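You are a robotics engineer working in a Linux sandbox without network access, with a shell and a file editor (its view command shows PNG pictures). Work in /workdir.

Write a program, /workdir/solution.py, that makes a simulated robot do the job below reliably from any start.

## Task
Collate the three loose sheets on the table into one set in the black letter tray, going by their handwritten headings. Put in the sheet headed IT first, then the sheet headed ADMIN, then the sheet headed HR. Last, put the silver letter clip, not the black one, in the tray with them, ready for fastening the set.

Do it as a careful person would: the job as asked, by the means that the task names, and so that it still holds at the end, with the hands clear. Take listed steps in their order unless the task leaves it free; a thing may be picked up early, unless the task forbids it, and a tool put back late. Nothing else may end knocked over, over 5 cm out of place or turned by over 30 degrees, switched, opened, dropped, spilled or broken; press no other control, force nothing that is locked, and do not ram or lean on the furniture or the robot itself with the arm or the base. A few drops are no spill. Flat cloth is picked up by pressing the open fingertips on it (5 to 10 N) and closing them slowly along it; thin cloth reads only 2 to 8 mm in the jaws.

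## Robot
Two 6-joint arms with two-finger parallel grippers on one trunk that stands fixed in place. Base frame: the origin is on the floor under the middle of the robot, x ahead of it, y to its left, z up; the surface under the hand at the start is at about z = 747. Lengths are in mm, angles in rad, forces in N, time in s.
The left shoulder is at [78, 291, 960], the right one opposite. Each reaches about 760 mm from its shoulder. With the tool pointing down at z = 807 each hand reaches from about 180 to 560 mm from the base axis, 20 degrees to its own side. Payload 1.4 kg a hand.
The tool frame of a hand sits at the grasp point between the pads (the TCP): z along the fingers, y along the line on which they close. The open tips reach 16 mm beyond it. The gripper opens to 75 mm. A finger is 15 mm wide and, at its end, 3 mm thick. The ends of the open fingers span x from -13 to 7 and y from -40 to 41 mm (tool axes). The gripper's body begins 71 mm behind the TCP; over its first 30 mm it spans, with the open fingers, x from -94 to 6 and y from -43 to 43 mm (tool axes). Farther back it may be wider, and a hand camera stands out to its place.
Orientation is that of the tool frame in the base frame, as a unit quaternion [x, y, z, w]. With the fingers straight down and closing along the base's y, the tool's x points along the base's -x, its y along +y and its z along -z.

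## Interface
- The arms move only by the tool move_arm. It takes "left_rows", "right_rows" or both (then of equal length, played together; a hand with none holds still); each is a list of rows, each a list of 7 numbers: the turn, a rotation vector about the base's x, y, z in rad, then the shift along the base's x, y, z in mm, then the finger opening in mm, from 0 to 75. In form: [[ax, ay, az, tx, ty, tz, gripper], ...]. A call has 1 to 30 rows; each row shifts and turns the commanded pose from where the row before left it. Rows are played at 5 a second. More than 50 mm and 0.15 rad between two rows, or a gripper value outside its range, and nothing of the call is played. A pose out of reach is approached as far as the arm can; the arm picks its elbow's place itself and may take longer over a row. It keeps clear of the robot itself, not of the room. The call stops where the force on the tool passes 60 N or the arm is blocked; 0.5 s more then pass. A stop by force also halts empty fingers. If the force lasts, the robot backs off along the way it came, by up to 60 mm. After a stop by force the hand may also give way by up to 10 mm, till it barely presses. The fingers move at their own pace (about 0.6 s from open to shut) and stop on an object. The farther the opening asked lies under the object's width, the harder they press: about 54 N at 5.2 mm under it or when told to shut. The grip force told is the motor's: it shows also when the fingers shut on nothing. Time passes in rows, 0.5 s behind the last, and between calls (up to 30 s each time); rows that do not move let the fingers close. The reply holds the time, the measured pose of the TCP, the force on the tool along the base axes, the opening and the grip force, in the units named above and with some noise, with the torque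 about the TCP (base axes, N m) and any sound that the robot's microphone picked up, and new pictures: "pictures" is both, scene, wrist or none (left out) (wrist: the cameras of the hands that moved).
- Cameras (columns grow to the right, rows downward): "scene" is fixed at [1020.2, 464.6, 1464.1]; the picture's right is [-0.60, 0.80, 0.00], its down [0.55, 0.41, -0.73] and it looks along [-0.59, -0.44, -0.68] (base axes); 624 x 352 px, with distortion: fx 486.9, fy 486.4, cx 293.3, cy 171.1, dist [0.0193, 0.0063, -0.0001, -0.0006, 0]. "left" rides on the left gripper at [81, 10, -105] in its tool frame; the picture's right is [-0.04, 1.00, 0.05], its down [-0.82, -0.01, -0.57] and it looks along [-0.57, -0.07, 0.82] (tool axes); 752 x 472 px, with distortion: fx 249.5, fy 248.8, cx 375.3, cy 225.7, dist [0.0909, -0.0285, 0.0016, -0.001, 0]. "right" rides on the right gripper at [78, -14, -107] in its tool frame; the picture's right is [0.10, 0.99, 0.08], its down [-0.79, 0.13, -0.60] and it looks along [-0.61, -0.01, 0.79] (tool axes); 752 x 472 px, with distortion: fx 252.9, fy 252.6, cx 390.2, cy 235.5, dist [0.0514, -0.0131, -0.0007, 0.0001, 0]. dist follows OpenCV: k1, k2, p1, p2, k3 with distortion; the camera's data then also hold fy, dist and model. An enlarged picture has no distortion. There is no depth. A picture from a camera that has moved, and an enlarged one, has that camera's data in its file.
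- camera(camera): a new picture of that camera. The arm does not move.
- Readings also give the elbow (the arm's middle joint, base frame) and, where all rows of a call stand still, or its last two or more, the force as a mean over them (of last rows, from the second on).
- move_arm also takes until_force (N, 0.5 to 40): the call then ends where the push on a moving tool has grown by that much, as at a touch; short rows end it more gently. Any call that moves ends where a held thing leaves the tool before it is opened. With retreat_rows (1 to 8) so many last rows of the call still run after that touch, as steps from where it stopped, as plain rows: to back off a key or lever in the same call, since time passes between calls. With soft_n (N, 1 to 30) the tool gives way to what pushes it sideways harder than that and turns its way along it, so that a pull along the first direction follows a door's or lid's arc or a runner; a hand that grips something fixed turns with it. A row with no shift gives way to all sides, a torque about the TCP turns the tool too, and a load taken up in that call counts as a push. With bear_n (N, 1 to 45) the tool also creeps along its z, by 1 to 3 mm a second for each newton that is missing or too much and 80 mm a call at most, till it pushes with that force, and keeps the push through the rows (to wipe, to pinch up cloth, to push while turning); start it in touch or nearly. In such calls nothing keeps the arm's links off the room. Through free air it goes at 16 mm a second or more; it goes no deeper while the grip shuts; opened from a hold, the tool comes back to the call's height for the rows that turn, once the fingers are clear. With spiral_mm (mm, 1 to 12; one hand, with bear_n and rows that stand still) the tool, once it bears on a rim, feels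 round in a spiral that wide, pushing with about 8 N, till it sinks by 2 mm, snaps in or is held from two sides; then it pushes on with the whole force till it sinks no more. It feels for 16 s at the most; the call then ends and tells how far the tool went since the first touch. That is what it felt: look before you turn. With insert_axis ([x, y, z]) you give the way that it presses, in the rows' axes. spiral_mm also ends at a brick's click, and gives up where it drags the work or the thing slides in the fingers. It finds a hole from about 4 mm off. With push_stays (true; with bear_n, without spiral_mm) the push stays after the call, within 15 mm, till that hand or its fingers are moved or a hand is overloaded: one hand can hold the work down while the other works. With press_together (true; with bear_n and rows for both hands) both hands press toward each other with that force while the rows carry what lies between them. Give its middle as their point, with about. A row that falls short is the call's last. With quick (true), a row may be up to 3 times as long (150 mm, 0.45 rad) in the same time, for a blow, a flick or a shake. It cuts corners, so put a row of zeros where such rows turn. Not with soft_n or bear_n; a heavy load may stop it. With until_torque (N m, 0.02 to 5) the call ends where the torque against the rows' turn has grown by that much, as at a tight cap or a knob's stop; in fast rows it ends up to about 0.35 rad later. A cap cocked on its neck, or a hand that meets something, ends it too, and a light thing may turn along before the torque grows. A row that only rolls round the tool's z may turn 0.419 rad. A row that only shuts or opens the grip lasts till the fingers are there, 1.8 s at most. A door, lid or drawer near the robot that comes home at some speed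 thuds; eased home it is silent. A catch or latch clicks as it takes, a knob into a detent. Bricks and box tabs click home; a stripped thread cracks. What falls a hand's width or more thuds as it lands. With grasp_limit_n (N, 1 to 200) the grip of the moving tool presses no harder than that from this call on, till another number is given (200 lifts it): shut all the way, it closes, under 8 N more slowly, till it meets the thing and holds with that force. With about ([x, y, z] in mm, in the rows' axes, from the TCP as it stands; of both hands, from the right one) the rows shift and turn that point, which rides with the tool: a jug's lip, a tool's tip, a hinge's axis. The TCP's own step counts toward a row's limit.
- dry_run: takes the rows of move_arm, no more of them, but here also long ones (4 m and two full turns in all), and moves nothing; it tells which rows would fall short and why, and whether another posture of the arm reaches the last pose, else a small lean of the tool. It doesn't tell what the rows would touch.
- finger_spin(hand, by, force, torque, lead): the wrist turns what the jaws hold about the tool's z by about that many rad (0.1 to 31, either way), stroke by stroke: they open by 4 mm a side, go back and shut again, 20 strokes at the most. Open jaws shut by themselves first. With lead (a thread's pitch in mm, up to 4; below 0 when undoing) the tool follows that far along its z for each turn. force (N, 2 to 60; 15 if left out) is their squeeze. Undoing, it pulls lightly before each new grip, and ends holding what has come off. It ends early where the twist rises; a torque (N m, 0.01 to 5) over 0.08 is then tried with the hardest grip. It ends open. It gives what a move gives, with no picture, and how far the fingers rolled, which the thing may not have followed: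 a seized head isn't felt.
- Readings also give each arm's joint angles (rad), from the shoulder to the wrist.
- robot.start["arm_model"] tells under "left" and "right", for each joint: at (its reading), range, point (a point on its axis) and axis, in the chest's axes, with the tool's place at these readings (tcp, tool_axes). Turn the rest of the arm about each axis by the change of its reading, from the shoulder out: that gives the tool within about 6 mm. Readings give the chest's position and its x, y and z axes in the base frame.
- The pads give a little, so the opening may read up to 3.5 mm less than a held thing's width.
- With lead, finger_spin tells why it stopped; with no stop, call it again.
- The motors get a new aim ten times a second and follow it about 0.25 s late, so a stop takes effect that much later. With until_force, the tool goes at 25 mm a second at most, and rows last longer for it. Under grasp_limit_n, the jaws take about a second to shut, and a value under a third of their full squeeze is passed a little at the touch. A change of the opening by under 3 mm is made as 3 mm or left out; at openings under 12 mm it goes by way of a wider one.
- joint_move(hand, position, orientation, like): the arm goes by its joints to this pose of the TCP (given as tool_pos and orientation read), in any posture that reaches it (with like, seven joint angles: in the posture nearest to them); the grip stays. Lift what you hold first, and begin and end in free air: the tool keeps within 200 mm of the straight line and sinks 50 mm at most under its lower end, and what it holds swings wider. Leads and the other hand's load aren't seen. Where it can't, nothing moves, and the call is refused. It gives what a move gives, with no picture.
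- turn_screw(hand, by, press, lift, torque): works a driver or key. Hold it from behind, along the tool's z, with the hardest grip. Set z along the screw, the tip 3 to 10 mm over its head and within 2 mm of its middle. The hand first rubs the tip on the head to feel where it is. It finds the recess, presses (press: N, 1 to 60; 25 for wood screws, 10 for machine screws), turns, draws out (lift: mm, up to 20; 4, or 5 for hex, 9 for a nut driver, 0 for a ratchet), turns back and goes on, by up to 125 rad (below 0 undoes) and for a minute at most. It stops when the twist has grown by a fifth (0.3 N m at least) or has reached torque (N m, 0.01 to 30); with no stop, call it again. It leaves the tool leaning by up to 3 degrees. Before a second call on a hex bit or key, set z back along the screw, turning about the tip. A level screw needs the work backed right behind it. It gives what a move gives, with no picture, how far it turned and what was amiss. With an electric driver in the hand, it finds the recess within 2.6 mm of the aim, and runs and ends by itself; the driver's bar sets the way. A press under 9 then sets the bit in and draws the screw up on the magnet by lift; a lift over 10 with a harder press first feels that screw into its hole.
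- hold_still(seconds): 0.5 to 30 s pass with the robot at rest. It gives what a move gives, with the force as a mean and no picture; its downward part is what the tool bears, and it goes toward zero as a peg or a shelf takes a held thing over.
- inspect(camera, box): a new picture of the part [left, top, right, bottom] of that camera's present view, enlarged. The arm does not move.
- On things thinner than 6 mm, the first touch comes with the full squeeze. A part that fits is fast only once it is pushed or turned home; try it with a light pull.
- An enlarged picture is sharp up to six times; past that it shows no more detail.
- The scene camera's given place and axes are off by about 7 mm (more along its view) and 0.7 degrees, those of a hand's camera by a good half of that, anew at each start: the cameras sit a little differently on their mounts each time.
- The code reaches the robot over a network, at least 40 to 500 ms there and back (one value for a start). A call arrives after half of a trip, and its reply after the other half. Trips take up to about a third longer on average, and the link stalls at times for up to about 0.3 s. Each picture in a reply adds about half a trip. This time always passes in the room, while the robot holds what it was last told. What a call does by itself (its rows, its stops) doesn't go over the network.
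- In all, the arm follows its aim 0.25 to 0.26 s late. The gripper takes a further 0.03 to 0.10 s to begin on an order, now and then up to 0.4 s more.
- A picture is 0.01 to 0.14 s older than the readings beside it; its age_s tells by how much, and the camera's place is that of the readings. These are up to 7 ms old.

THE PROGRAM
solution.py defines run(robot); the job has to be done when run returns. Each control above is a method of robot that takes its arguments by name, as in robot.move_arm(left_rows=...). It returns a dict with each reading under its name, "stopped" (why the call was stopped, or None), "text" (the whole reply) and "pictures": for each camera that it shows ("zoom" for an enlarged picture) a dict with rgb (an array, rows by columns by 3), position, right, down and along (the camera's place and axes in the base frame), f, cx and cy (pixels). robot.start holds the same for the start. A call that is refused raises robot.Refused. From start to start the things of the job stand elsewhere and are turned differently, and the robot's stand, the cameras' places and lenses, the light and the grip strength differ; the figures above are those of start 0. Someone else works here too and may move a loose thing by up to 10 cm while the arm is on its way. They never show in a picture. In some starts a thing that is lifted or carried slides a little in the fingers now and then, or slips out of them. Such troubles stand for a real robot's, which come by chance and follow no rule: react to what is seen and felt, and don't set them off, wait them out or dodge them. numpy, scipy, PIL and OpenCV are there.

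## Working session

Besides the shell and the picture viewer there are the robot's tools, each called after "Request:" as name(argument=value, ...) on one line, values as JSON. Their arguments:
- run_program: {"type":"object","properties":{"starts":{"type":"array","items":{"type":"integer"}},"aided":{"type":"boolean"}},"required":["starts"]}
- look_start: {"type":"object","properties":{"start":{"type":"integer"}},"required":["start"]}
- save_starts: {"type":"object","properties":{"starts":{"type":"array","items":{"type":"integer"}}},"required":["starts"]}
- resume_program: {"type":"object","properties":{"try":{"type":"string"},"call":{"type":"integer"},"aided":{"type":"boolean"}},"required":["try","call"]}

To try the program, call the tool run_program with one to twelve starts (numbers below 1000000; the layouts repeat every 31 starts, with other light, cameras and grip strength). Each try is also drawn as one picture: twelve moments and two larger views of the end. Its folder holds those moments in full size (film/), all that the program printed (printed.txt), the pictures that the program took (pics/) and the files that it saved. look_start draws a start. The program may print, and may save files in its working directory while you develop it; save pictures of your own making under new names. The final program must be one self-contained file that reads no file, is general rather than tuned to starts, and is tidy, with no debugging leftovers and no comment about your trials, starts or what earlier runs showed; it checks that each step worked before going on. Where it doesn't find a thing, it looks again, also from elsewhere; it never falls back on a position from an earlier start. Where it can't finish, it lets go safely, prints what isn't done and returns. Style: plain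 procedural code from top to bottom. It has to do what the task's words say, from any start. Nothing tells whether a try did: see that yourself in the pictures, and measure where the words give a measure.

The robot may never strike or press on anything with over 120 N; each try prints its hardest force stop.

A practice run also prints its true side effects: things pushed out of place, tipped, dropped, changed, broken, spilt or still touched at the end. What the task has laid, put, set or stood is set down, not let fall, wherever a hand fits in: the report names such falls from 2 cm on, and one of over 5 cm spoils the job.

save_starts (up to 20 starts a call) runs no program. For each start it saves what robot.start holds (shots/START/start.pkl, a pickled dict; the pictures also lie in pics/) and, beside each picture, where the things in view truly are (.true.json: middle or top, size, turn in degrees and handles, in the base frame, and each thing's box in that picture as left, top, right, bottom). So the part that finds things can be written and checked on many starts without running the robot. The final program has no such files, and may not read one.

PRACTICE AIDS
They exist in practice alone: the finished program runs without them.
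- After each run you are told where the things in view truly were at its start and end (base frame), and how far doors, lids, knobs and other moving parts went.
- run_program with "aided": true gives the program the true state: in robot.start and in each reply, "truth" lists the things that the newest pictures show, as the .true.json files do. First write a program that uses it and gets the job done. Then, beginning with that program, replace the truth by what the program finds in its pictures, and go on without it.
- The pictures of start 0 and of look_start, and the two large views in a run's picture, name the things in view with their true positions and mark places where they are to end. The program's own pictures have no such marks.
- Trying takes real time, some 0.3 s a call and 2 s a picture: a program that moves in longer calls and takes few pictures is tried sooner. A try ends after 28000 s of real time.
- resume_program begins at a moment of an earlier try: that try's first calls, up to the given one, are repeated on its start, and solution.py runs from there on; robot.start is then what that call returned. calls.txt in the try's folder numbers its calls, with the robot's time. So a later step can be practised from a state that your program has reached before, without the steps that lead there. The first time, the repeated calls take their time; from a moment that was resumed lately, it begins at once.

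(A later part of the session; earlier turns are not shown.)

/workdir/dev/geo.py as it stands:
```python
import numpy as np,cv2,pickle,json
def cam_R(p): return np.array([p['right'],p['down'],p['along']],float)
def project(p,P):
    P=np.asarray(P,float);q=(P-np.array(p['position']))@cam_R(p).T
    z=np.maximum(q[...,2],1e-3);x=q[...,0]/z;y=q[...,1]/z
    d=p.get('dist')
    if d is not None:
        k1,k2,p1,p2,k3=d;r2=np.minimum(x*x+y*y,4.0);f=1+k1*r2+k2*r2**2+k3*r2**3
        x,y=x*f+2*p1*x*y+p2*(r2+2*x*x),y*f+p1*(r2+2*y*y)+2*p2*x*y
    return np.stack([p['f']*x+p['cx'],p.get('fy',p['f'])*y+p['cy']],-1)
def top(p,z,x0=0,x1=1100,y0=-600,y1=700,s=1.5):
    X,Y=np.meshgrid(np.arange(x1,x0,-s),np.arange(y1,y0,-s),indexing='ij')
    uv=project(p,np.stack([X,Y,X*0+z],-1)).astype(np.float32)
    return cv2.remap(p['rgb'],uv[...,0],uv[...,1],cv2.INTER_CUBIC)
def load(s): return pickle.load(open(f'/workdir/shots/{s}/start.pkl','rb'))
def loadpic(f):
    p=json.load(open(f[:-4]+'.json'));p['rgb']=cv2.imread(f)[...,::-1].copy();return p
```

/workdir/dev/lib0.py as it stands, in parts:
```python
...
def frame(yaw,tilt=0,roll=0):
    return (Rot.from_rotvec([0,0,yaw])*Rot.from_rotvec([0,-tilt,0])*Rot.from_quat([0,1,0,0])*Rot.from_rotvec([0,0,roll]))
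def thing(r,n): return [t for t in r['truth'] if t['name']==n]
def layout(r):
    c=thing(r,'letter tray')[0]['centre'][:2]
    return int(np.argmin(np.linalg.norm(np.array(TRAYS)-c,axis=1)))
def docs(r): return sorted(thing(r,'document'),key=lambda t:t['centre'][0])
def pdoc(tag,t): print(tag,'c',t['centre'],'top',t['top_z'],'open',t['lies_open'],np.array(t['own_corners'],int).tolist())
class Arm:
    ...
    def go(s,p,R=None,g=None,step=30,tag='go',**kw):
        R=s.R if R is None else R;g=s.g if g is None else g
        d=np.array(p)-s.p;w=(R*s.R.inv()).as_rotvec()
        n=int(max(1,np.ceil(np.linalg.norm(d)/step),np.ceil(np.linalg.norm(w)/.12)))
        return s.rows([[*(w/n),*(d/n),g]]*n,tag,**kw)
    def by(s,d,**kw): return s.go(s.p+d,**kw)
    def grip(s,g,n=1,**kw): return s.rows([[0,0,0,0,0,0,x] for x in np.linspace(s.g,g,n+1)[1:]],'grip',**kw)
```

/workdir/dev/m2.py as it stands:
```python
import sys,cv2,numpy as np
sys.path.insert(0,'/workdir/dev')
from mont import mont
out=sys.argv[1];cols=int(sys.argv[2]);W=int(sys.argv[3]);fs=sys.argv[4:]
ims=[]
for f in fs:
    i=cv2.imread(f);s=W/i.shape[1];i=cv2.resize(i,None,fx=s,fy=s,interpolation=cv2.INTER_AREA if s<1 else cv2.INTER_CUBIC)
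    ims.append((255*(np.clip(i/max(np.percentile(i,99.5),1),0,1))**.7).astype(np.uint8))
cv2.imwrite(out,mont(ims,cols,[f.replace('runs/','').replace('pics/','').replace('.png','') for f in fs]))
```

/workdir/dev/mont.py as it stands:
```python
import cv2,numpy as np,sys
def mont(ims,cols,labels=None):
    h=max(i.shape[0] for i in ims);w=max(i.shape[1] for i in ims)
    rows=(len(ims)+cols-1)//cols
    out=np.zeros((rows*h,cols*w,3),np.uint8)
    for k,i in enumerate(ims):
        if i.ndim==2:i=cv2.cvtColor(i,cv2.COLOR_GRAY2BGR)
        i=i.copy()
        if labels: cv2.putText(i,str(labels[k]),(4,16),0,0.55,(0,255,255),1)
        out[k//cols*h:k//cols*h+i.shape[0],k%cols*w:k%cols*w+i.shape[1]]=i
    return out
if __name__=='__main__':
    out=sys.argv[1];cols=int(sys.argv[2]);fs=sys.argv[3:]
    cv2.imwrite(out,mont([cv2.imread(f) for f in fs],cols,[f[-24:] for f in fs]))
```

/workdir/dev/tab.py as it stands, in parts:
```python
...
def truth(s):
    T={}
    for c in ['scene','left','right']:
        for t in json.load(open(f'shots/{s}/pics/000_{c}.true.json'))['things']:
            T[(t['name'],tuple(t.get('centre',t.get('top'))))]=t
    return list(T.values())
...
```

View /workdir/v/a.png

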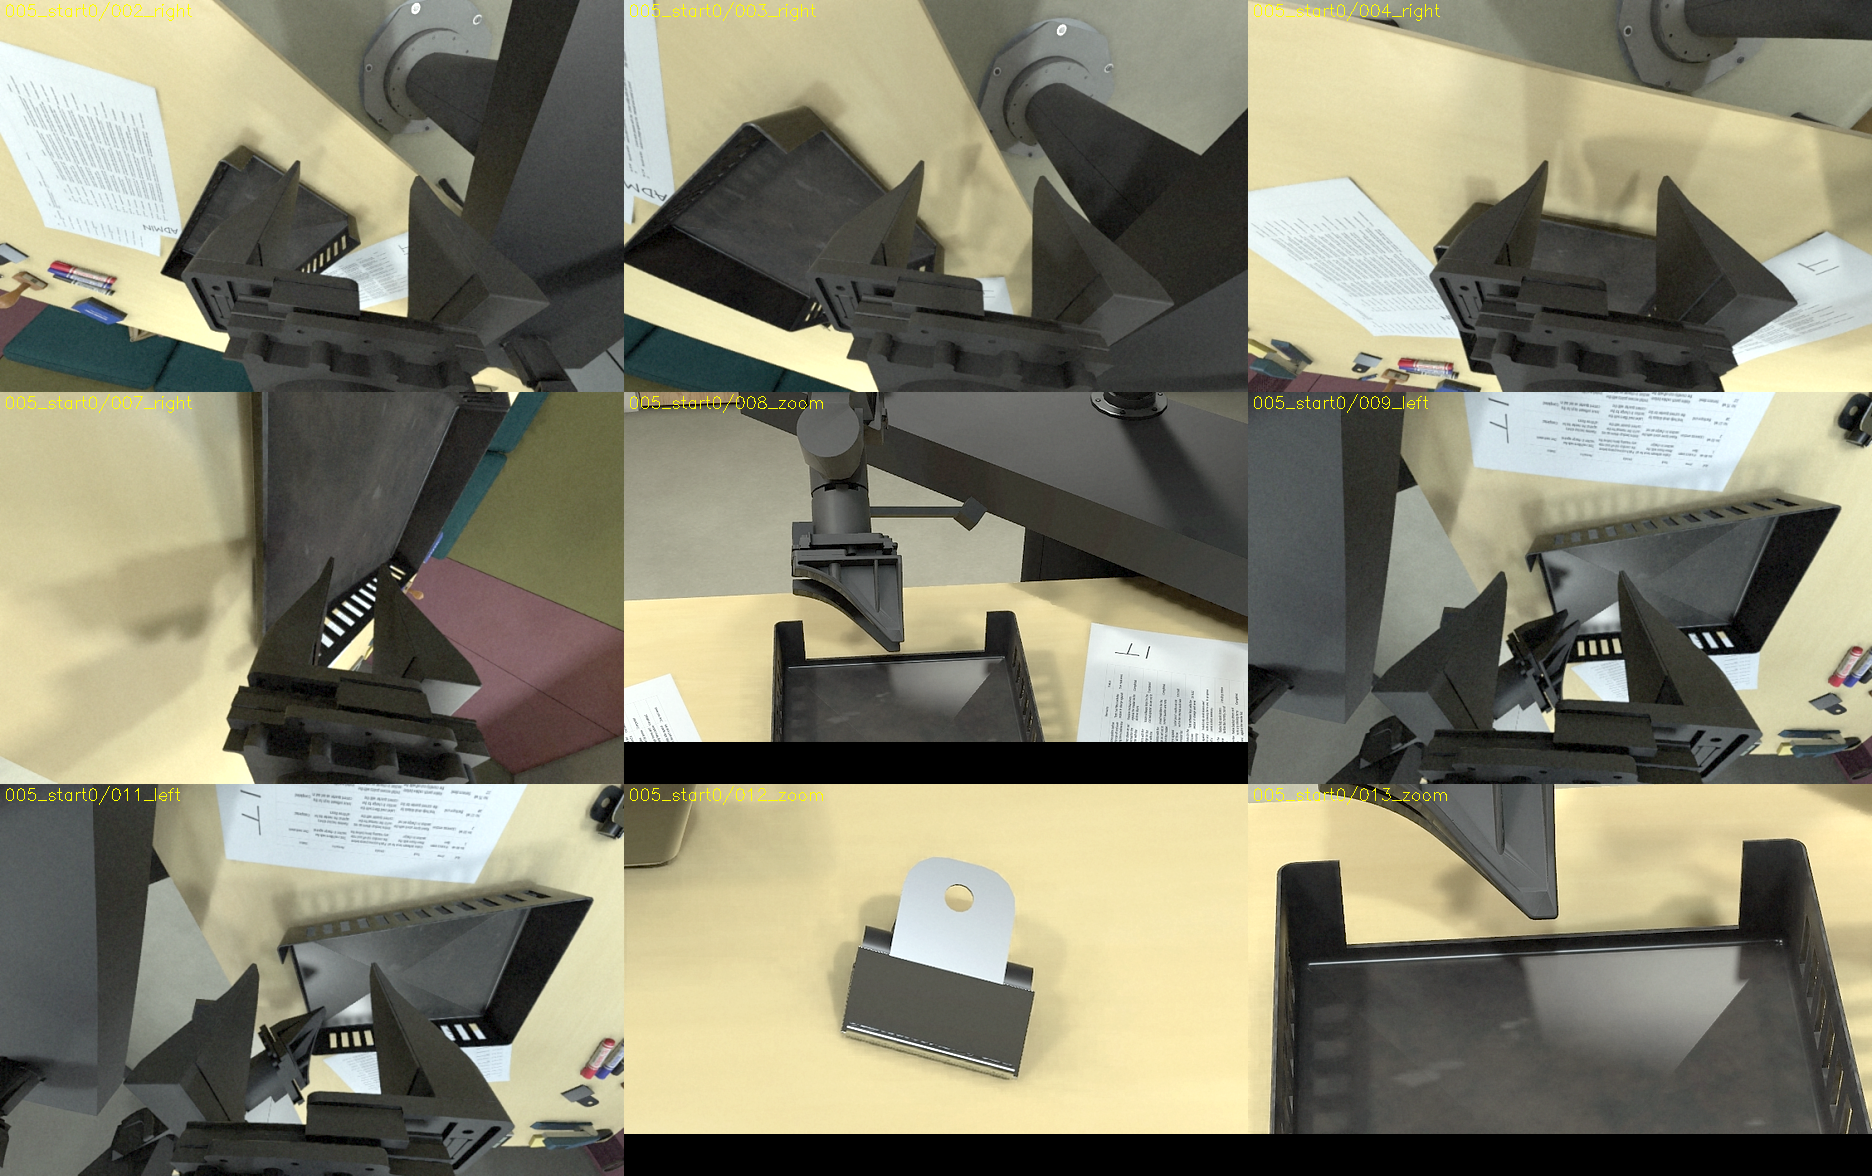

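```bash
cd /workdir; cat >> dev/geo.py <<'E'
def ray(p,uv):
    K=np.array([[p['f'],0,p['cx']],[0,p.get('fy',p['f']),p['cy']],[0,0,1]])
    x=cv2.undistortPoints(np.array([[uv]],float),K,np.array(p.get('dist',np.zeros(5)),float))[0,0]
    d=np.array([*x,1])@cam_R(p);return d/np.linalg.norm(d)
def hit(p,uv,z):
    d=ray(p,uv);return np.array(p['position'])+d*(z-p['position'][2])/d[2]
def drawbox(im,p,lo,hi,col,s=1):
    import itertools
    for ax in range(3):
        for c in itertools.product(*[(lo[i],hi[i]) if i!=ax else (0,) for i in range(3)]):
            P=np.tile(np.array(c,float),(40,1));P[:,ax]=np.linspace(lo[ax],hi[ax],40)
            q=(P-p['position'])@cam_R(p).T;P=P[(q[:,2]>0)&(np.hypot(q[:,0],q[:,1])<1.7*q[:,2])]
            if len(P)>1: cv2.polylines(im,[np.int32(project(p,P)*s)],False,col,1)
def bright(p): 
    i=p['rgb'][...,::-1];return (255*(np.clip(i/np.percentile(i,99.5),0,1))**.5).astype(np.uint8).copy()
E
cat > /tmp/a.py <<'E'
import sys;sys.path.insert(0,'dev')
from geo import *;from mont import mont
ims=[]
for f in ['runs/005_start0/pics/002_right.png','runs/005_start0/pics/003_right.png','shots/12/pics/000_scene.png','shots/14/pics/000_scene.png']:
    p=loadpic(f);im=bright(p)
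    drawbox(im,p,(-60,-430,813),(180,430,893),(0,0,255))
    drawbox(im,p,(-70,-70,0),(70,70,813),(0,255,0))
    ims.append(im)
cv2.imwrite('v/a.png',mont(ims,2))
E
python3 /tmp/a.py
```

```text
(no output)
```

View /workdir/v/a.png

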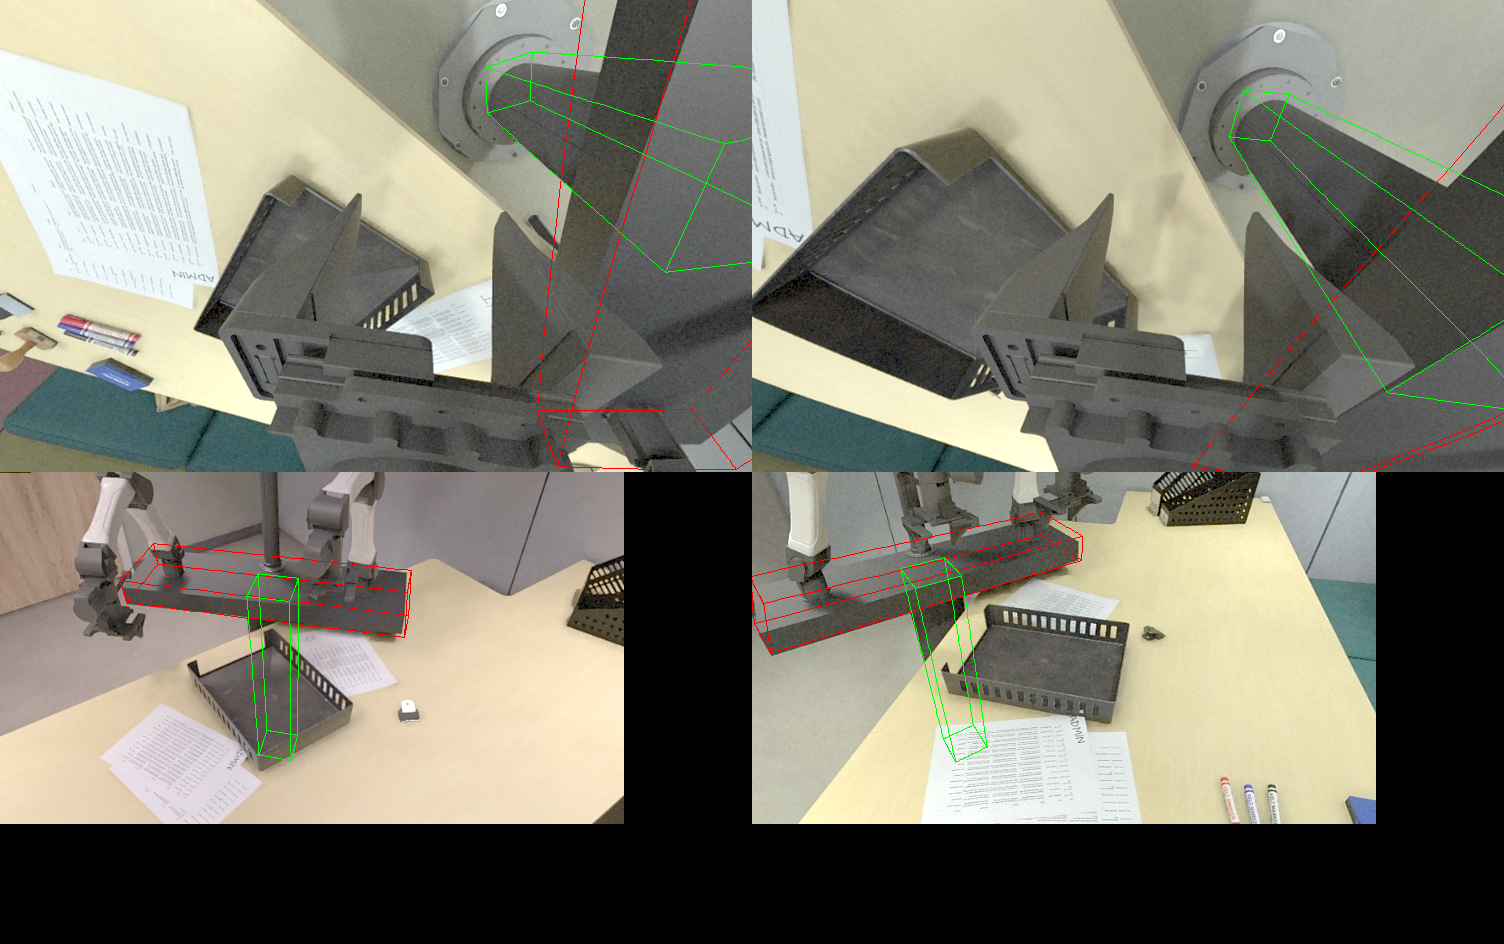

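```bash
cd /workdir; cat >> dev/lib0.py <<'E'
def zoom(robot,P,half=150):
    p=SC[0];q=(np.array(P)-p['position'])@np.array([p['right'],p['down'],p['along']]).T
    u,v=p['f']*q[0]/q[2]+p['cx'],p['f']*q[1]/q[2]+p['cy'];h=half*p['f']/q[2]
    return robot.inspect(camera='scene',box=[int(max(0,u-h)),int(max(0,v-h*.56)),int(min(624,u+h)),int(min(352,v+h*.56))])
SC=[];Z=np.array([0,0,1.])
def setup(robot):
    import sys;sys.stdout=open('log.txt','w',buffering=1)
    r=robot.camera(camera='scene');SC.append(r['pictures']['scene']);return r
def uv(yaw): u=np.array([np.cos(yaw),np.sin(yaw),0]);return u,np.array([-u[1],u[0],0])
E
cat dev/lib0.py - > solution.py <<'E'
def run(robot):
    r=setup(robot);k=layout(r);z=thing(r,'letter tray')[0]['foot_top_z'][0]
    a=Arm(robot,'left')
    for g in [69,63,55,45,33,20]:
        c=np.array(docs(r)[0]['own_corners']);b=c[3]-c[0];yaw=np.arctan2(b[1],b[0]);C=c.mean(0);C[2]=z
        u,v=uv(yaw)
        P,y={13:(C+u*125,yaw),6:(C+v*80+u*50,yaw-np.pi/2),3:(C+u*70,yaw),19:(C+u*30,yaw-np.pi/2)}[k]
        a.go(P+Z*100,frame(y),75);a.go(P+Z*35)
        a.go(P-Z*5,step=3,until_force=5)
        a.grip(75,3,bear_n=7)
        r=a.grip(g,max(2,int((75-g)/4)),bear_n=7,pictures='wrist')
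        r=zoom(robot,P);pdoc('## hump %d'%g,docs(r)[0])
        r=a.by(Z*60,step=10);r=robot.camera(camera='scene');pdoc('## lifted',docs(r)[0])
        a.by(-Z*30);a.grip(75,2)
        a.by(Z*80)
        r=robot.camera(camera='scene');pdoc('## after',docs(r)[0])
E
```

```text
(no output)
```

Request:
run_program(starts=[13,6,3,19], aided=true)

```text
start 13: the program ran to its end; ended at 87 s after 73 calls; force stops 0; side effects: none; picture: runs/006_start13/film.png
truly, at the start (base frame, mm): document middle [290.0, 302.0, 754.0], its own corners [[109.0, 319.0, 756.0], [213.0, 137.0, 756.0], [471.0, 284.0, 754.0], [367.0, 466.0, 760.0]], 100% lying open; tray top [504.0, 134.0, 758.0], turned -44.0 degrees; document middle [711.0, -40.0, 755.0], its own corners [[557.0, -137.0, 755.0], [751.0, -218.0, 754.0], [866.0, 56.0, 755.0], [672.0, 137.0, 754.0]], 100% lying open; document middle [767.0, 3.0, 754.0], its own corners [[602.0, -72.0, 754.0], [783.0, -178.0, 756.0], [933.0, 79.0, 757.0], [752.0, 184.0, 758.0]], 100% lying open; letter clip middle [536.0, 541.0, 762.0], turned 164.0 degrees; letter tray middle [504.0, 134.0, 784.0], turned -44.0 degrees; silver clip jaw middle [538.0, 548.0, 767.0], turned to -0.0 degrees (shut 0.0, open 30.0)
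truly, at the end (base frame, mm): document middle [277.0, 281.0, 754.0], its own corners [[96.0, 299.0, 756.0], [199.0, 117.0, 756.0], [458.0, 263.0, 754.0], [354.0, 445.0, 760.0]], 100% lying open; tray top [504.0, 134.0, 758.0], turned -44.0 degrees; document middle [711.0, -40.0, 755.0], its own corners [[557.0, -137.0, 755.0], [751.0, -218.0, 754.0], [866.0, 56.0, 755.0], [672.0, 137.0, 754.0]], 100% lying open; document middle [767.0, 3.0, 754.0], its own corners [[602.0, -72.0, 754.0], [783.0, -178.0, 756.0], [933.0, 79.0, 757.0], [752.0, 184.0, 758.0]], 100% lying open; letter clip middle [536.0, 541.0, 762.0], turned 164.0 degrees; silver clip jaw middle [538.0, 548.0, 767.0], turned to -0.0 degrees (shut 0.0, open 30.0); letter tray middle [504.0, 134.0, 784.0], turned -44.0 degrees
truly, parts that move: silver clip jaw turns from 0 (shut) to 30 (open) degrees: -0 at the start, -0 to -0 on the way, -0 at the end

start 6: the program ran to its end; ended at 102 s after 73 calls; force stops 0; side effects: none; picture: runs/006_start6/film.png
truly, at the start (base frame, mm): document middle [279.0, 277.0, 756.0], its own corners [[97.0, 282.0, 757.0], [213.0, 107.0, 758.0], [461.0, 271.0, 756.0], [345.0, 446.0, 761.0]], 100% lying open; tray top [504.0, 124.0, 759.0], turned -41.0 degrees; document middle [722.0, -37.0, 756.0], its own corners [[575.0, -144.0, 757.0], [774.0, -211.0, 756.0], [868.0, 70.0, 756.0], [669.0, 137.0, 760.0]], 100% lying open; document middle [775.0, 10.0, 756.0], its own corners [[614.0, -76.0, 756.0], [802.0, -170.0, 757.0], [935.0, 96.0, 759.0], [747.0, 190.0, 759.0]], 100% lying open; letter clip middle [471.0, 417.0, 763.0], turned 67.0 degrees; silver clip jaw middle [477.0, 414.0, 768.0], turned to -0.0 degrees (shut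 0.0, open 30.0); letter tray middle [504.0, 124.0, 787.0], turned -41.0 degrees
truly, at the end (base frame, mm): document middle [283.0, 297.0, 761.0], its own corners [[105.0, 316.0, 757.0], [208.0, 133.0, 758.0], [462.0, 285.0, 765.0], [343.0, 456.0, 778.0]], 100% lying open; tray top [504.0, 124.0, 759.0], turned -41.0 degrees; document middle [722.0, -37.0, 756.0], its own corners [[575.0, -144.0, 757.0], [774.0, -211.0, 756.0], [868.0, 70.0, 756.0], [669.0, 137.0, 760.0]], 100% lying open; document middle [775.0, 10.0, 756.0], its own corners [[614.0, -76.0, 756.0], [802.0, -170.0, 757.0], [935.0, 96.0, 759.0], [747.0, 190.0, 759.0]], 100% lying open; letter clip middle [471.0, 417.0, 763.0], turned 67.0 degrees; silver clip jaw middle [477.0, 414.0, 768.0], turned to -0.0 degrees (shut 0.0, open 30.0); letter tray middle [504.0, 124.0, 787.0], turned -41.0 degrees
truly, parts that move: silver clip jaw turns from 0 (shut) to 30 (open) degrees: -0 at the start, -0 to -0 on the way, -0 at the end

start 3: the program ran to its end; ended at 102 s after 73 calls; force stops 0; side effects: none; picture: runs/006_start3/film.png
truly, at the start (base frame, mm): document middle [303.0, 236.0, 758.0], its own corners [[123.0, 261.0, 759.0], [219.0, 74.0, 759.0], [483.0, 210.0, 757.0], [386.0, 397.0, 763.0]], 100% lying open; tray top [509.0, 59.0, 761.0], turned -47.0 degrees; document middle [707.0, -120.0, 758.0], its own corners [[549.0, -210.0, 759.0], [739.0, -299.0, 757.0], [865.0, -31.0, 758.0], [676.0, 59.0, 761.0]], 100% lying open; document middle [766.0, -83.0, 757.0], its own corners [[598.0, -151.0, 757.0], [774.0, -265.0, 759.0], [935.0, -16.0, 760.0], [759.0, 98.0, 761.0]], 100% lying open; letter clip middle [514.0, 383.0, 765.0], turned 63.0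 degrees; silver clip jaw middle [520.0, 379.0, 770.0], turned to -0.0 degrees (shut 0.0, open 30.0); letter tray middle [509.0, 59.0, 788.0], turned -47.0 degrees
truly, at the end (base frame, mm): document middle [321.0, 193.0, 761.0], its own corners [[142.0, 162.0, 759.0], [291.0, 15.0, 760.0], [498.0, 226.0, 768.0], [354.0, 370.0, 760.0]], 100% lying open; tray top [510.0, 58.0, 761.0], turned -47.0 degrees; document middle [707.0, -120.0, 758.0], its own corners [[549.0, -210.0, 759.0], [739.0, -299.0, 757.0], [865.0, -31.0, 758.0], [676.0, 59.0, 761.0]], 100% lying open; document middle [766.0, -83.0, 757.0], its own corners [[598.0, -151.0, 757.0], [774.0, -265.0, 759.0], [935.0, -16.0, 760.0], [759.0, 98.0, 761.0]], 100% lying open; letter clip middle [514.0, 383.0, 765.0], turned 63.0 degrees; silver clip jaw middle [520.0, 379.0, 770.0], turned to -0.0 degrees (shut 0.0, open 30.0); letter tray middle [510.0, 58.0, 788.0], turned -47.0 degrees
truly, parts that move: silver clip jaw turns from 0 (shut) to 30 (open) degrees: -0 at the start, -0 to -0 on the way, -0 at the end

start 19: the program ran to its end; ended at 80 s after 73 calls; force stops 0; side effects: none; picture: runs/006_start19/film.png
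truly, at the start (base frame, mm): document middle [328.0, 214.0, 752.0], its own corners [[150.0, 250.0, 753.0], [235.0, 58.0, 754.0], [506.0, 178.0, 756.0], [421.0, 370.0, 758.0]], 100% lying open; tray top [524.0, 28.0, 756.0], turned -50.0 degrees; document middle [710.0, -160.0, 753.0], its own corners [[546.0, -237.0, 753.0], [728.0, -341.0, 752.0], [875.0, -82.0, 752.0], [693.0, 18.0, 767.0]], 100% lying open; document middle [774.0, -128.0, 752.0], its own corners [[602.0, -187.0, 752.0], [772.0, -309.0, 754.0], [946.0, -68.0, 755.0], [775.0, 54.0, 755.0]], 100% lying open; letter clip middle [637.0, 373.0, 759.0], turned 162.0 degrees; letter tray middle [524.0, 28.0, 786.0], turned -50.0 degrees
truly, at the end (base frame, mm): document middle [376.0, 242.0, 752.0], its own corners [[195.0, 263.0, 753.0], [296.0, 79.0, 754.0], [556.0, 221.0, 756.0], [456.0, 405.0, 758.0]], 100% lying open; tray top [524.0, 28.0, 756.0], turned -50.0 degrees; document middle [710.0, -160.0, 753.0], its own corners [[546.0, -237.0, 753.0], [728.0, -341.0, 752.0], [875.0, -82.0, 752.0], [693.0, 18.0, 767.0]], 100% lying open; document middle [774.0, -128.0, 752.0], its own corners [[602.0, -187.0, 752.0], [772.0, -309.0, 754.0], [946.0, -68.0, 755.0], [775.0, 54.0, 755.0]], 100% lying open; letter clip middle [637.0, 373.0, 759.0], turned 162.0 degrees; letter tray middle [524.0, 28.0, 786.0], turned -50.0 degrees; silver clip jaw middle [639.0, 380.0, 764.0], turned to -0.0 degrees (shut 0.0, open 30.0)
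truly, parts that move: silver clip jaw turns from 0 (shut) to 30 (open) degrees: -0 at the start, -0 to -0 on the way, -0 at the end
```

```bash
cd /workdir; for d in $(ls -d runs/* | tail -4); do echo $d; grep '##' $d/log.txt | python3 -c "
import sys,re
for l in sys.stdin:
    c=eval(l[l.index('[['):]);print(l[3:l.index(' c ')],re.search(r'top \S+ open \S+',l).group(),[x[2] for x in c],end=' | ' if 'after' not in l else '\n')"; done; rm v/a.png; python3 dev/m2.py v/a.png 6 312 runs/006*/pics/*zoom.png
```

```text
runs/006_start13
hump 69 top 760.0 open 1.0 [756, 756, 754, 760] | lifted top 760.0 open 1.0 [756, 756, 754, 760] | after top 760.0 open 1.0 [756, 756, 754, 760]
hump 63 top 760.0 open 1.0 [756, 756, 754, 760] | lifted top 760.0 open 1.0 [756, 756, 754, 760] | after top 760.0 open 1.0 [756, 756, 754, 760]
hump 55 top 760.0 open 1.0 [756, 756, 754, 760] | lifted top 760.0 open 1.0 [756, 756, 754, 760] | after top 760.0 open 1.0 [756, 756, 754, 760]
hump 45 top 769.0 open 1.0 [756, 756, 755, 760] | lifted top 760.0 open 1.0 [756, 756, 754, 760] | after top 760.0 open 1.0 [756, 756, 754, 760]
hump 33 top 779.0 open 1.0 [756, 756, 765, 760] | lifted top 760.0 open 1.0 [756, 756, 754, 760] | after top 760.0 open 1.0 [756, 756, 754, 760]
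hump 20 top 779.0 open 1.0 [755, 757, 766, 760] | lifted top 760.0 open 1.0 [756, 756, 754, 760] | after top 760.0 open 1.0 [756, 756, 754, 760]
runs/006_start19
hump 69 top 761.0 open 1.0 [754, 754, 756, 758] | lifted top 758.0 open 1.0 [753, 754, 756, 758] | after top 758.0 open 1.0 [753, 754, 756, 758]
hump 63 top 769.0 open 1.0 [753, 754, 756, 758] | lifted top 758.0 open 1.0 [753, 754, 756, 758] | after top 758.0 open 1.0 [753, 754, 756, 758]
hump 55 top 768.0 open 1.0 [754, 754, 757, 758] | lifted top 758.0 open 1.0 [753, 754, 756, 758] | after top 758.0 open 1.0 [753, 754, 756, 758]
hump 45 top 758.0 open 1.0 [753, 754, 757, 758] | lifted top 758.0 open 1.0 [753, 754, 756, 758] | after top 758.0 open 1.0 [753, 754, 756, 758]
hump 33 top 758.0 open 1.0 [753, 754, 756, 758] | lifted top 758.0 open 1.0 [753, 754, 756, 758] | after top 758.0 open 1.0 [753, 754, 756, 758]
hump 20 top 758.0 open 1.0 [753, 754, 756, 758] | lifted top 758.0 open 1.0 [753, 754, 756, 758] | after top 758.0 open 1.0 [753, 754, 756, 758]
runs/006_start3
hump 69 top 763.0 open 1.0 [759, 759, 757, 763] | lifted top 763.0 open 1.0 [759, 759, 757, 763] | after top 763.0 open 1.0 [759, 759, 757, 763]
hump 63 top 763.0 open 1.0 [759, 759, 757, 763] | lifted top 763.0 open 1.0 [759, 759, 757, 763] | after top 763.0 open 1.0 [759, 759, 757, 763]
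hump 55 top 763.0 open 1.0 [759, 759, 757, 763] | lifted top 763.0 open 1.0 [759, 759, 757, 763] | after top 763.0 open 1.0 [759, 759, 757, 763]
hump 45 top 806.0 open 0.97 [759, 806, 767, 771] | lifted top 782.0 open 1.0 [758, 759, 757, 782] | after top 782.0 open 1.0 [758, 759, 757, 782]
hump 33 top 824.0 open 0.99 [760, 787, 824, 772] | lifted top 790.0 open 1.0 [759, 759, 790, 758] | after top 790.0 open 1.0 [759, 759, 790, 758]
hump 20 top 781.0 open 0.99 [770, 766, 770, 774] | lifted top 782.0 open 1.0 [759, 760, 768, 760] | after top 782.0 open 1.0 [759, 760, 768, 760]
runs/006_start6
hump 69 top 769.0 open 1.0 [757, 758, 756, 760] | lifted top 761.0 open 1.0 [757, 758, 756, 761] | after top 761.0 open 1.0 [757, 758, 756, 761]
hump 63 top 763.0 open 1.0 [757, 758, 756, 760] | lifted top 761.0 open 1.0 [757, 758, 756, 761] | after top 761.0 open 1.0 [757, 758, 756, 761]
hump 55 top 770.0 open 1.0 [757, 758, 756, 760] | lifted top 761.0 open 1.0 [757, 758, 756, 761] | after top 761.0 open 1.0 [757, 758, 756, 761]
hump 45 top 782.0 open 0.99 [757, 757, 782, 769] | lifted top 763.0 open 1.0 [757, 758, 756, 760] | after top 763.0 open 1.0 [757, 758, 756, 760]
hump 33 top 804.0 open 0.96 [758, 776, 804, 777] | lifted top 771.0 open 1.0 [757, 758, 760, 769] | after top 771.0 open 1.0 [757, 758, 760, 770]
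hump 20 top 797.0 open 0.93 [767, 756, 797, 783] | lifted top 825.0 open 0.85 [757, 756, 767, 760] | after top 784.0 open 1.0 [757, 758, 765, 778]
```

View /workdir/v/a.png

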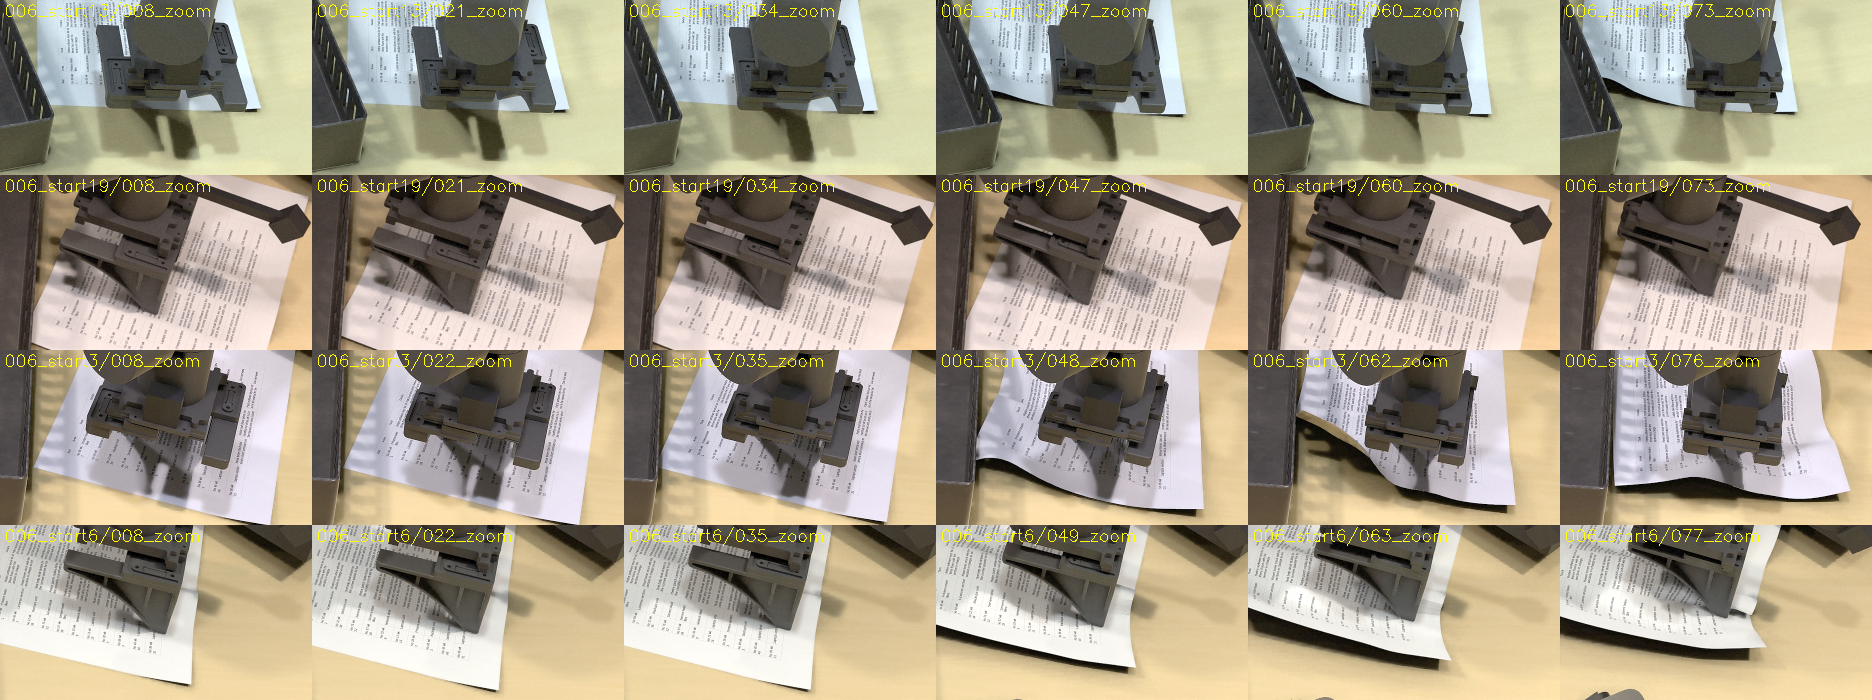

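```bash
cd /workdir; cat > dev/kin.py <<'E'
import numpy as np,pickle
from scipy.spatial.transform import Rotation as Rot
from scipy.optimize import least_squares
M=pickle.load(open('/workdir/shots/0/start.pkl','rb'))['arm_model'];J=[0,1,3,4,5,6]
def fk(h,q):
    m=M[h];R=np.eye(3);t=np.zeros(3);pts=[]
    for i,a in zip(J,q):
        p=np.array(m['point'][i]);pts.append(R@p+t+[0,0,960])
        Q=Rot.from_rotvec(np.array(m['axis'][i])*(a-m['at'][i])).as_matrix()
        t=t+R@(p-Q@p);R=R@Q
    return R@m['tcp']+t+[0,0,960],R@np.array(m['tool_axes']).T,np.array(pts)
def ik(h,p,R):
    m=M[h];lo,hi=np.array(m['range'])[J].T;best=None
    s=1 if h=='left' else -1
    for q7 in(0,1.5,-1.5):
        q0=np.clip([-s*np.arctan2(p[1]-300*s,p[0]-60),.7,1.6,.5,1.57,q7],lo+.01,hi-.01)
        def f(q):
            a,B,_=fk(h,q);return np.r_[a-p,200*Rot.from_matrix(B@R.as_matrix().T).as_rotvec()]
        r=least_squares(f,q0,bounds=(lo,hi))
        if best is None or r.cost<best.cost:best=r
        if r.cost<1e-3:break
    return best.x,np.sqrt(2*best.cost),np.minimum(best.x-lo,hi-best.x).min(),fk(h,best.x)[2]
E
cat > /tmp/a.py <<'E'
import sys;sys.path.insert(0,'dev')
from kin import *;from lib0 import frame,uv,Z;from tab import truth
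np.set_printoptions(precision=2,suppress=True,linewidth=200)
for s in [0,10,21,27]:
    T=truth(s);D=sorted([t for t in T if t['name']=='document'],key=lambda t:t['centre'][0]);tr=[t for t in T if t['name']=='letter tray'][0]
    ty=np.radians(tr['yaw']+90);n,m=uv(ty);C=np.array([*tr['centre'][:2],tr['foot_top_z'][0]])
    def t(tag,h,p,R):
        q,e,mg,pts=ik(h,p,R);print(s,tag,p.round(),'q',q,'err %.0f mg %.2f'%(e,mg),'J5',pts[3].round())
    c=np.array(D[0]['own_corners']);b=c[3]-c[0];y=np.arctan2(b[1],b[0])
    t('scoop','left',c[3],frame(y-1.57,1.0,-1.57))
    t('lplace','left',C+m*70+Z*60,frame(ty-1.57,.7,-1.57))
    for k in(1,2):
        c=np.array(D[k]['own_corners']);b=c[3]-c[0];y=np.arctan2(b[1],b[0]);u,v=uv(y);p=c[0]+u*40-v*90;az=np.arctan2(p[1]+300,p[0]-60)
        t('drag%d'%k,'right',p+Z*13,frame(az,.6))
    for ro in(1.57,-1.57):
        t('edge%.0f'%ro,'right',C-n*310-m*290,frame(ty,1.1,ro))
        t('place%.0f'%ro,'right',C-n*135+Z*25,frame(ty,1.0,ro))
        t('high%.0f'%ro,'right',C-n*0+Z*330,frame(ty,1.3,ro))
E
python3 /tmp/a.py
```

```text
0 scoop [394. 425. 753.] q [-0.71  1.1   1.43  1.01  0.63 -0.48] err 0 mg 0.53 J5 [397. 589. 911.]
0 lplace [457. 136. 807.] q [ 0.15  0.55  2.11 -0.09  1.14  0.99] err 0 mg 0.94 J5 [380. 251. 996.]
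0 drag1 [ 631. -197.  762.] q [ 0.18  1.06  1.17  0.31  1.57 -0.  ] err 0 mg 1.00 J5 [ 534. -215.  985.]
0 drag2 [ 679. -150.  760.] q [ 0.24  1.53  0.24  0.77  1.57 -0.  ] err 1 mg 0.21 J5 [ 581. -174.  983.]
0 edge2 [ 459. -339.  747.] q [-0.49  0.92  2.11 -0.5   0.59  0.7 ] err 0 mg 0.55 J5 [ 339. -450.  883.]
0 place2 [401.  -6. 772.] q [ 0.57  0.77  2.42 -1.04  1.45  1.49] err 0 mg 0.49 J5 [ 272. -164.  902.]
0 high2 [ 503.   83. 1077.] q [ 0.61  0.36  1.71 -0.23  1.47  1.54] err 0 mg 0.52 J5 [ 353.  -96. 1141.]
0 edge-2 [ 459. -339.  747.] q [-0.32  0.96  2.53 -1.25  0.72 -2.06] err 24 mg 0.00 J5 [ 259. -367.  861.]
0 place-2 [401.  -6. 772.] q [ 0.85  0.77  2.42 -1.04  1.69 -1.5 ] err 0 mg 0.49 J5 [ 226. -111.  902.]
0 high-2 [ 503.   83. 1077.] q [ 0.82  0.36  1.72 -0.23  1.67 -1.54] err 0 mg 0.52 J5 [ 304.  -41. 1141.]
10 scoop [438. 355. 758.] q [-0.5   1.04  1.53  0.75  0.58 -0.21] err 0 mg 0.55 J5 [437. 507. 921.]
10 lplace [488.  63. 812.] q [0.31 0.67 1.86 0.   1.2  1.09] err 0 mg 0.97 J5 [ 416.  187. 1000.]
10 drag1 [ 647. -276.  767.] q [ 0.04  1.09  1.1   0.35  1.57 -0.  ] err 0 mg 0.97 J5 [ 548. -280.  990.]
10 drag2 [ 696. -233.  765.] q [ 0.11  1.52  0.24  0.77  1.57 -0.  ] err 3 mg 0.21 J5 [ 593. -244.  987.]
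10 edge2 [ 465. -411.  752.] q [-0.64  0.96  1.9  -0.19  0.53  0.53] err 0 mg 0.50 J5 [ 349. -517.  893.]
10 place2 [425. -75. 777.] q [ 0.35  0.73  2.48 -1.05  1.31  1.4 ] err 0 mg 0.49 J5 [ 284. -217.  908.]
10 high2 [ 531.    8. 1082.] q [ 0.44  0.29  1.78 -0.23  1.35  1.51] err 0 mg 0.55 J5 [ 367. -156. 1147.]
10 edge-2 [ 465. -411.  752.] q [-0.5   0.96  2.43 -1.17  0.64 -2.06] err 40 mg 0.00 J5 [ 265. -412.  859.]
10 place-2 [425. -75. 777.] q [ 0.65  0.73  2.54 -1.13  1.56 -1.58] err 0 mg 0.41 J5 [ 238. -164.  907.]
10 high-2 [ 531.    8. 1082.] q [ 0.66  0.26  1.83 -0.25  1.56 -1.57] err 0 mg 0.49 J5 [ 321.  -99. 1146.]
21 scoop [325. 485. 763.] q [-0.97  1.06  1.51  1.11  0.68 -0.65] err 0 mg 0.43 J5 [307. 657. 917.]
21 lplace [429. 210. 817.] q [-0.04  0.39  2.31 -0.11  1.11  0.94] err 0 mg 0.74 J5 [ 339.  312. 1007.]
21 drag1 [649. -90. 772.] q [ 0.34  1.32  0.61  0.61  1.57 -0.  ] err 0 mg 0.57 J5 [ 556. -123.  995.]
21 drag2 [691. -41. 771.] q [ 0.39  1.53  0.24  0.65  1.57 -0.  ] err 32 mg 0.21 J5 [556. -96. 980.]
21 edge2 [ 497. -260.  757.] q [-0.26  0.93  2.01 -0.51  0.64  0.82] err 0 mg 0.61 J5 [ 387. -388.  889.]
21 place2 [393.  62. 782.] q [ 0.69  0.78  2.24 -0.87  1.43  1.48] err 0 mg 0.58 J5 [ 287. -112.  912.]
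21 high2 [ 482.  164. 1087.] q [ 0.73  0.51  1.45 -0.12  1.45  1.54] err 0 mg 0.52 J5 [ 357.  -33. 1151.]
21 edge-2 [ 497. -260.  757.] q [-0.11  0.89  2.41 -1.06  0.76 -2.06] err 14 mg 0.00 J5 [ 305. -328.  874.]
21 place-2 [393.  62. 782.] q [ 0.94  0.77  2.26 -0.89  1.64 -1.52] err 0 mg 0.54 J5 [232. -65. 912.]
21 high-2 [ 482.  164. 1087.] q [ 0.92  0.5   1.47 -0.13  1.63 -1.55] err 0 mg 0.51 J5 [ 300.   15. 1151.]
27 scoop [312. 454. 763.] q [-0.96  0.94  1.76  0.91  0.65 -0.57] err 0 mg 0.62 J5 [285. 620. 919.]
27 lplace [429. 181. 817.] q [ 0.06  0.38  2.35 -0.19  1.2   1.08] err 0 mg 0.70 J5 [ 329.  284. 1005.]
27 drag1 [ 664. -112.  772.] q [ 0.3   1.41  0.43  0.7   1.57 -0.  ] err 0 mg 0.40 J5 [ 569. -142.  995.]
27 drag2 [701. -56. 770.] q [ 0.36  1.54  0.24  0.64  1.57 -0.  ] err 35 mg 0.21 J5 [ 561. -110.  978.]
27 edge2 [ 522. -285.  757.] q [-0.31  1.    1.79 -0.25  0.58  0.69] err 0 mg 0.55 J5 [ 425. -416.  894.]
27 place2 [401.  32. 782.] q [ 0.59  0.76  2.28 -0.87  1.31  1.39] err 0 mg 0.66 J5 [ 299. -140.  913.]
27 high2 [ 484.  138. 1087.] q [ 0.67  0.47  1.52 -0.14  1.34  1.5 ] err 0 mg 0.55 J5 [ 364.  -60. 1152.]
27 edge-2 [ 522. -285.  757.] q [-0.17  0.93  2.28 -0.99  0.69 -2.06] err 29 mg 0.00 J5 [ 329. -347.  868.]
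27 place-2 [401.  32. 782.] q [ 0.85  0.74  2.35 -0.96  1.52 -1.6 ] err 0 mg 0.46 J5 [239. -98. 912.]
27 high-2 [ 484.  138. 1087.] q [ 0.86  0.42  1.59 -0.17  1.53 -1.58] err 0 mg 0.48 J5 [ 304.  -15. 1151.]
```

```bash
cd /workdir; cat dev/lib0.py - > solution.py <<'E'
def sheet(t,z):
    c=np.array(t['own_corners']);c[:,2]=z;b=c[3]-c[0];y=np.arctan2(b[1],b[0]);return (c,y,*uv(y))
def tip(P,R,g=0): return P-R.apply([0,0,16])+R.apply([0,g/2,0])*np.sign(R.apply([0,1,0])[2])
def run(robot):
    r=setup(robot);k=layout(r);T=thing(r,'letter tray')[0];z=T['foot_top_z'][0]
    ty=np.radians(T['yaw']+90);n,m=uv(ty);C=np.array([*T['centre'][:2],z])
    def look(tag):
        r=robot.camera(camera='scene')
        for d in (docs(r)[1:] if k in(0,3,25) else docs(r)[:1]): pdoc('## '+tag,d)
        return r
    look('start')
    if k in(0,3,25):
        a=Arm(robot,'right');l=Arm(robot,'left');l.go([300,400,1000],frame(.3))
        c,y,u,v=sheet(docs(r)[1],z);P=c[0]+u*35-v*70;az=np.arctan2(P[1]+300,P[0]-60)
        R,g=(frame(az+.4,.75,1.57),0) if k!=3 else (frame(az+.2,.45),40)
        a.go([430,-250,950],frame(az,.4,.7 if k!=3 else 0),g);a.go(tip(P,R)+Z*90,R);a.go(tip(P,R)+Z*20)
        a.by(-Z*45,step=3,until_force=5);a.grip(g,3,bear_n=4,pictures='wrist')
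        Q=Rot.from_rotvec([0,0,ty-y]);D=-((P-C)@n+282-0)*n-m*10+n*15
        a.go(a.p+D,Q*R,step=10,bear_n=4,pictures='wrist');r=look('dragged')
        a.by(Z*40)
        c,y,u,v=sheet(docs(r)[1],z);P=c[0]+u*85-v*105
        a.go(tip(P,a.R)+Z*25);a.by(-Z*45,step=3,until_force=5);a.grip(g,3,bear_n=4)
        Q=Rot.from_rotvec([0,0,ty-y]);D=-((P-C)@n+282-40)*n
        a.go(a.p+D,Q*a.R,step=10,bear_n=4);a.by(Z*60,pictures='wrist');r=look('dragged2')
        c,y,u,v=sheet(docs(r)[1],z);E=(c[0]+c[1])/2;R=frame(y,1.1,1.57)
        a.go(E-u*60+Z*80,R,36);a.go(tip(E-u*40-Z*14,R,36),pictures='wrist');a.go(tip(E+u*20-Z*14,R,36),step=10,pictures='wrist')
        a.go(a.p+Z*3,g=0);a.grip(0,2,pictures='wrist');look('gripped')
        a.by(Z*120,step=20);look('lift1');a.by(Z*150,step=20);look('lift2')
        a.go(a.p,frame(y,1.57,1.57),pictures='wrist');look('level')
        a.go(C-n*140+Z*280,frame(ty,1.57,1.57),step=20,pictures='wrist');look('over')
        a.go(C-n*140+Z*150,frame(ty,1.3,1.57),step=15,pictures='wrist');look('down')
        a.go(C-n*140+Z*30,frame(ty,1.05,1.57),step=15,pictures='wrist');look('down')
        a.grip(20,2);a.by(-n*50+Z*25,step=10);a.by(Z*100-n*30,pictures='wrist');look('end')
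    else:
        a=Arm(robot,'left');c,y,u,v=sheet(docs(r)[0],z);E=c[3]-u*(8 if k==13 else 60);R=frame(y-1.57,1.0,-1.57);g=30
        a.go([330,400,930],frame(.4),g);a.go(tip(E+v*25,R,g)+Z*80,R);a.by(-Z*55);a.by(-Z*45,step=3,until_force=5);a.grip(g,3,bear_n=3,pictures='wrist')
        a.by(-v*25,step=5,bear_n=3,pictures='wrist');zoom(robot,E,100);look('in1')
        a.by(-v*25,step=5,bear_n=3,pictures='wrist');look('in2')
        a.grip(0,3,pictures='wrist');a.by(Z*100,step=20,pictures='wrist');look('lift')
E
```

```text
(no output)
```

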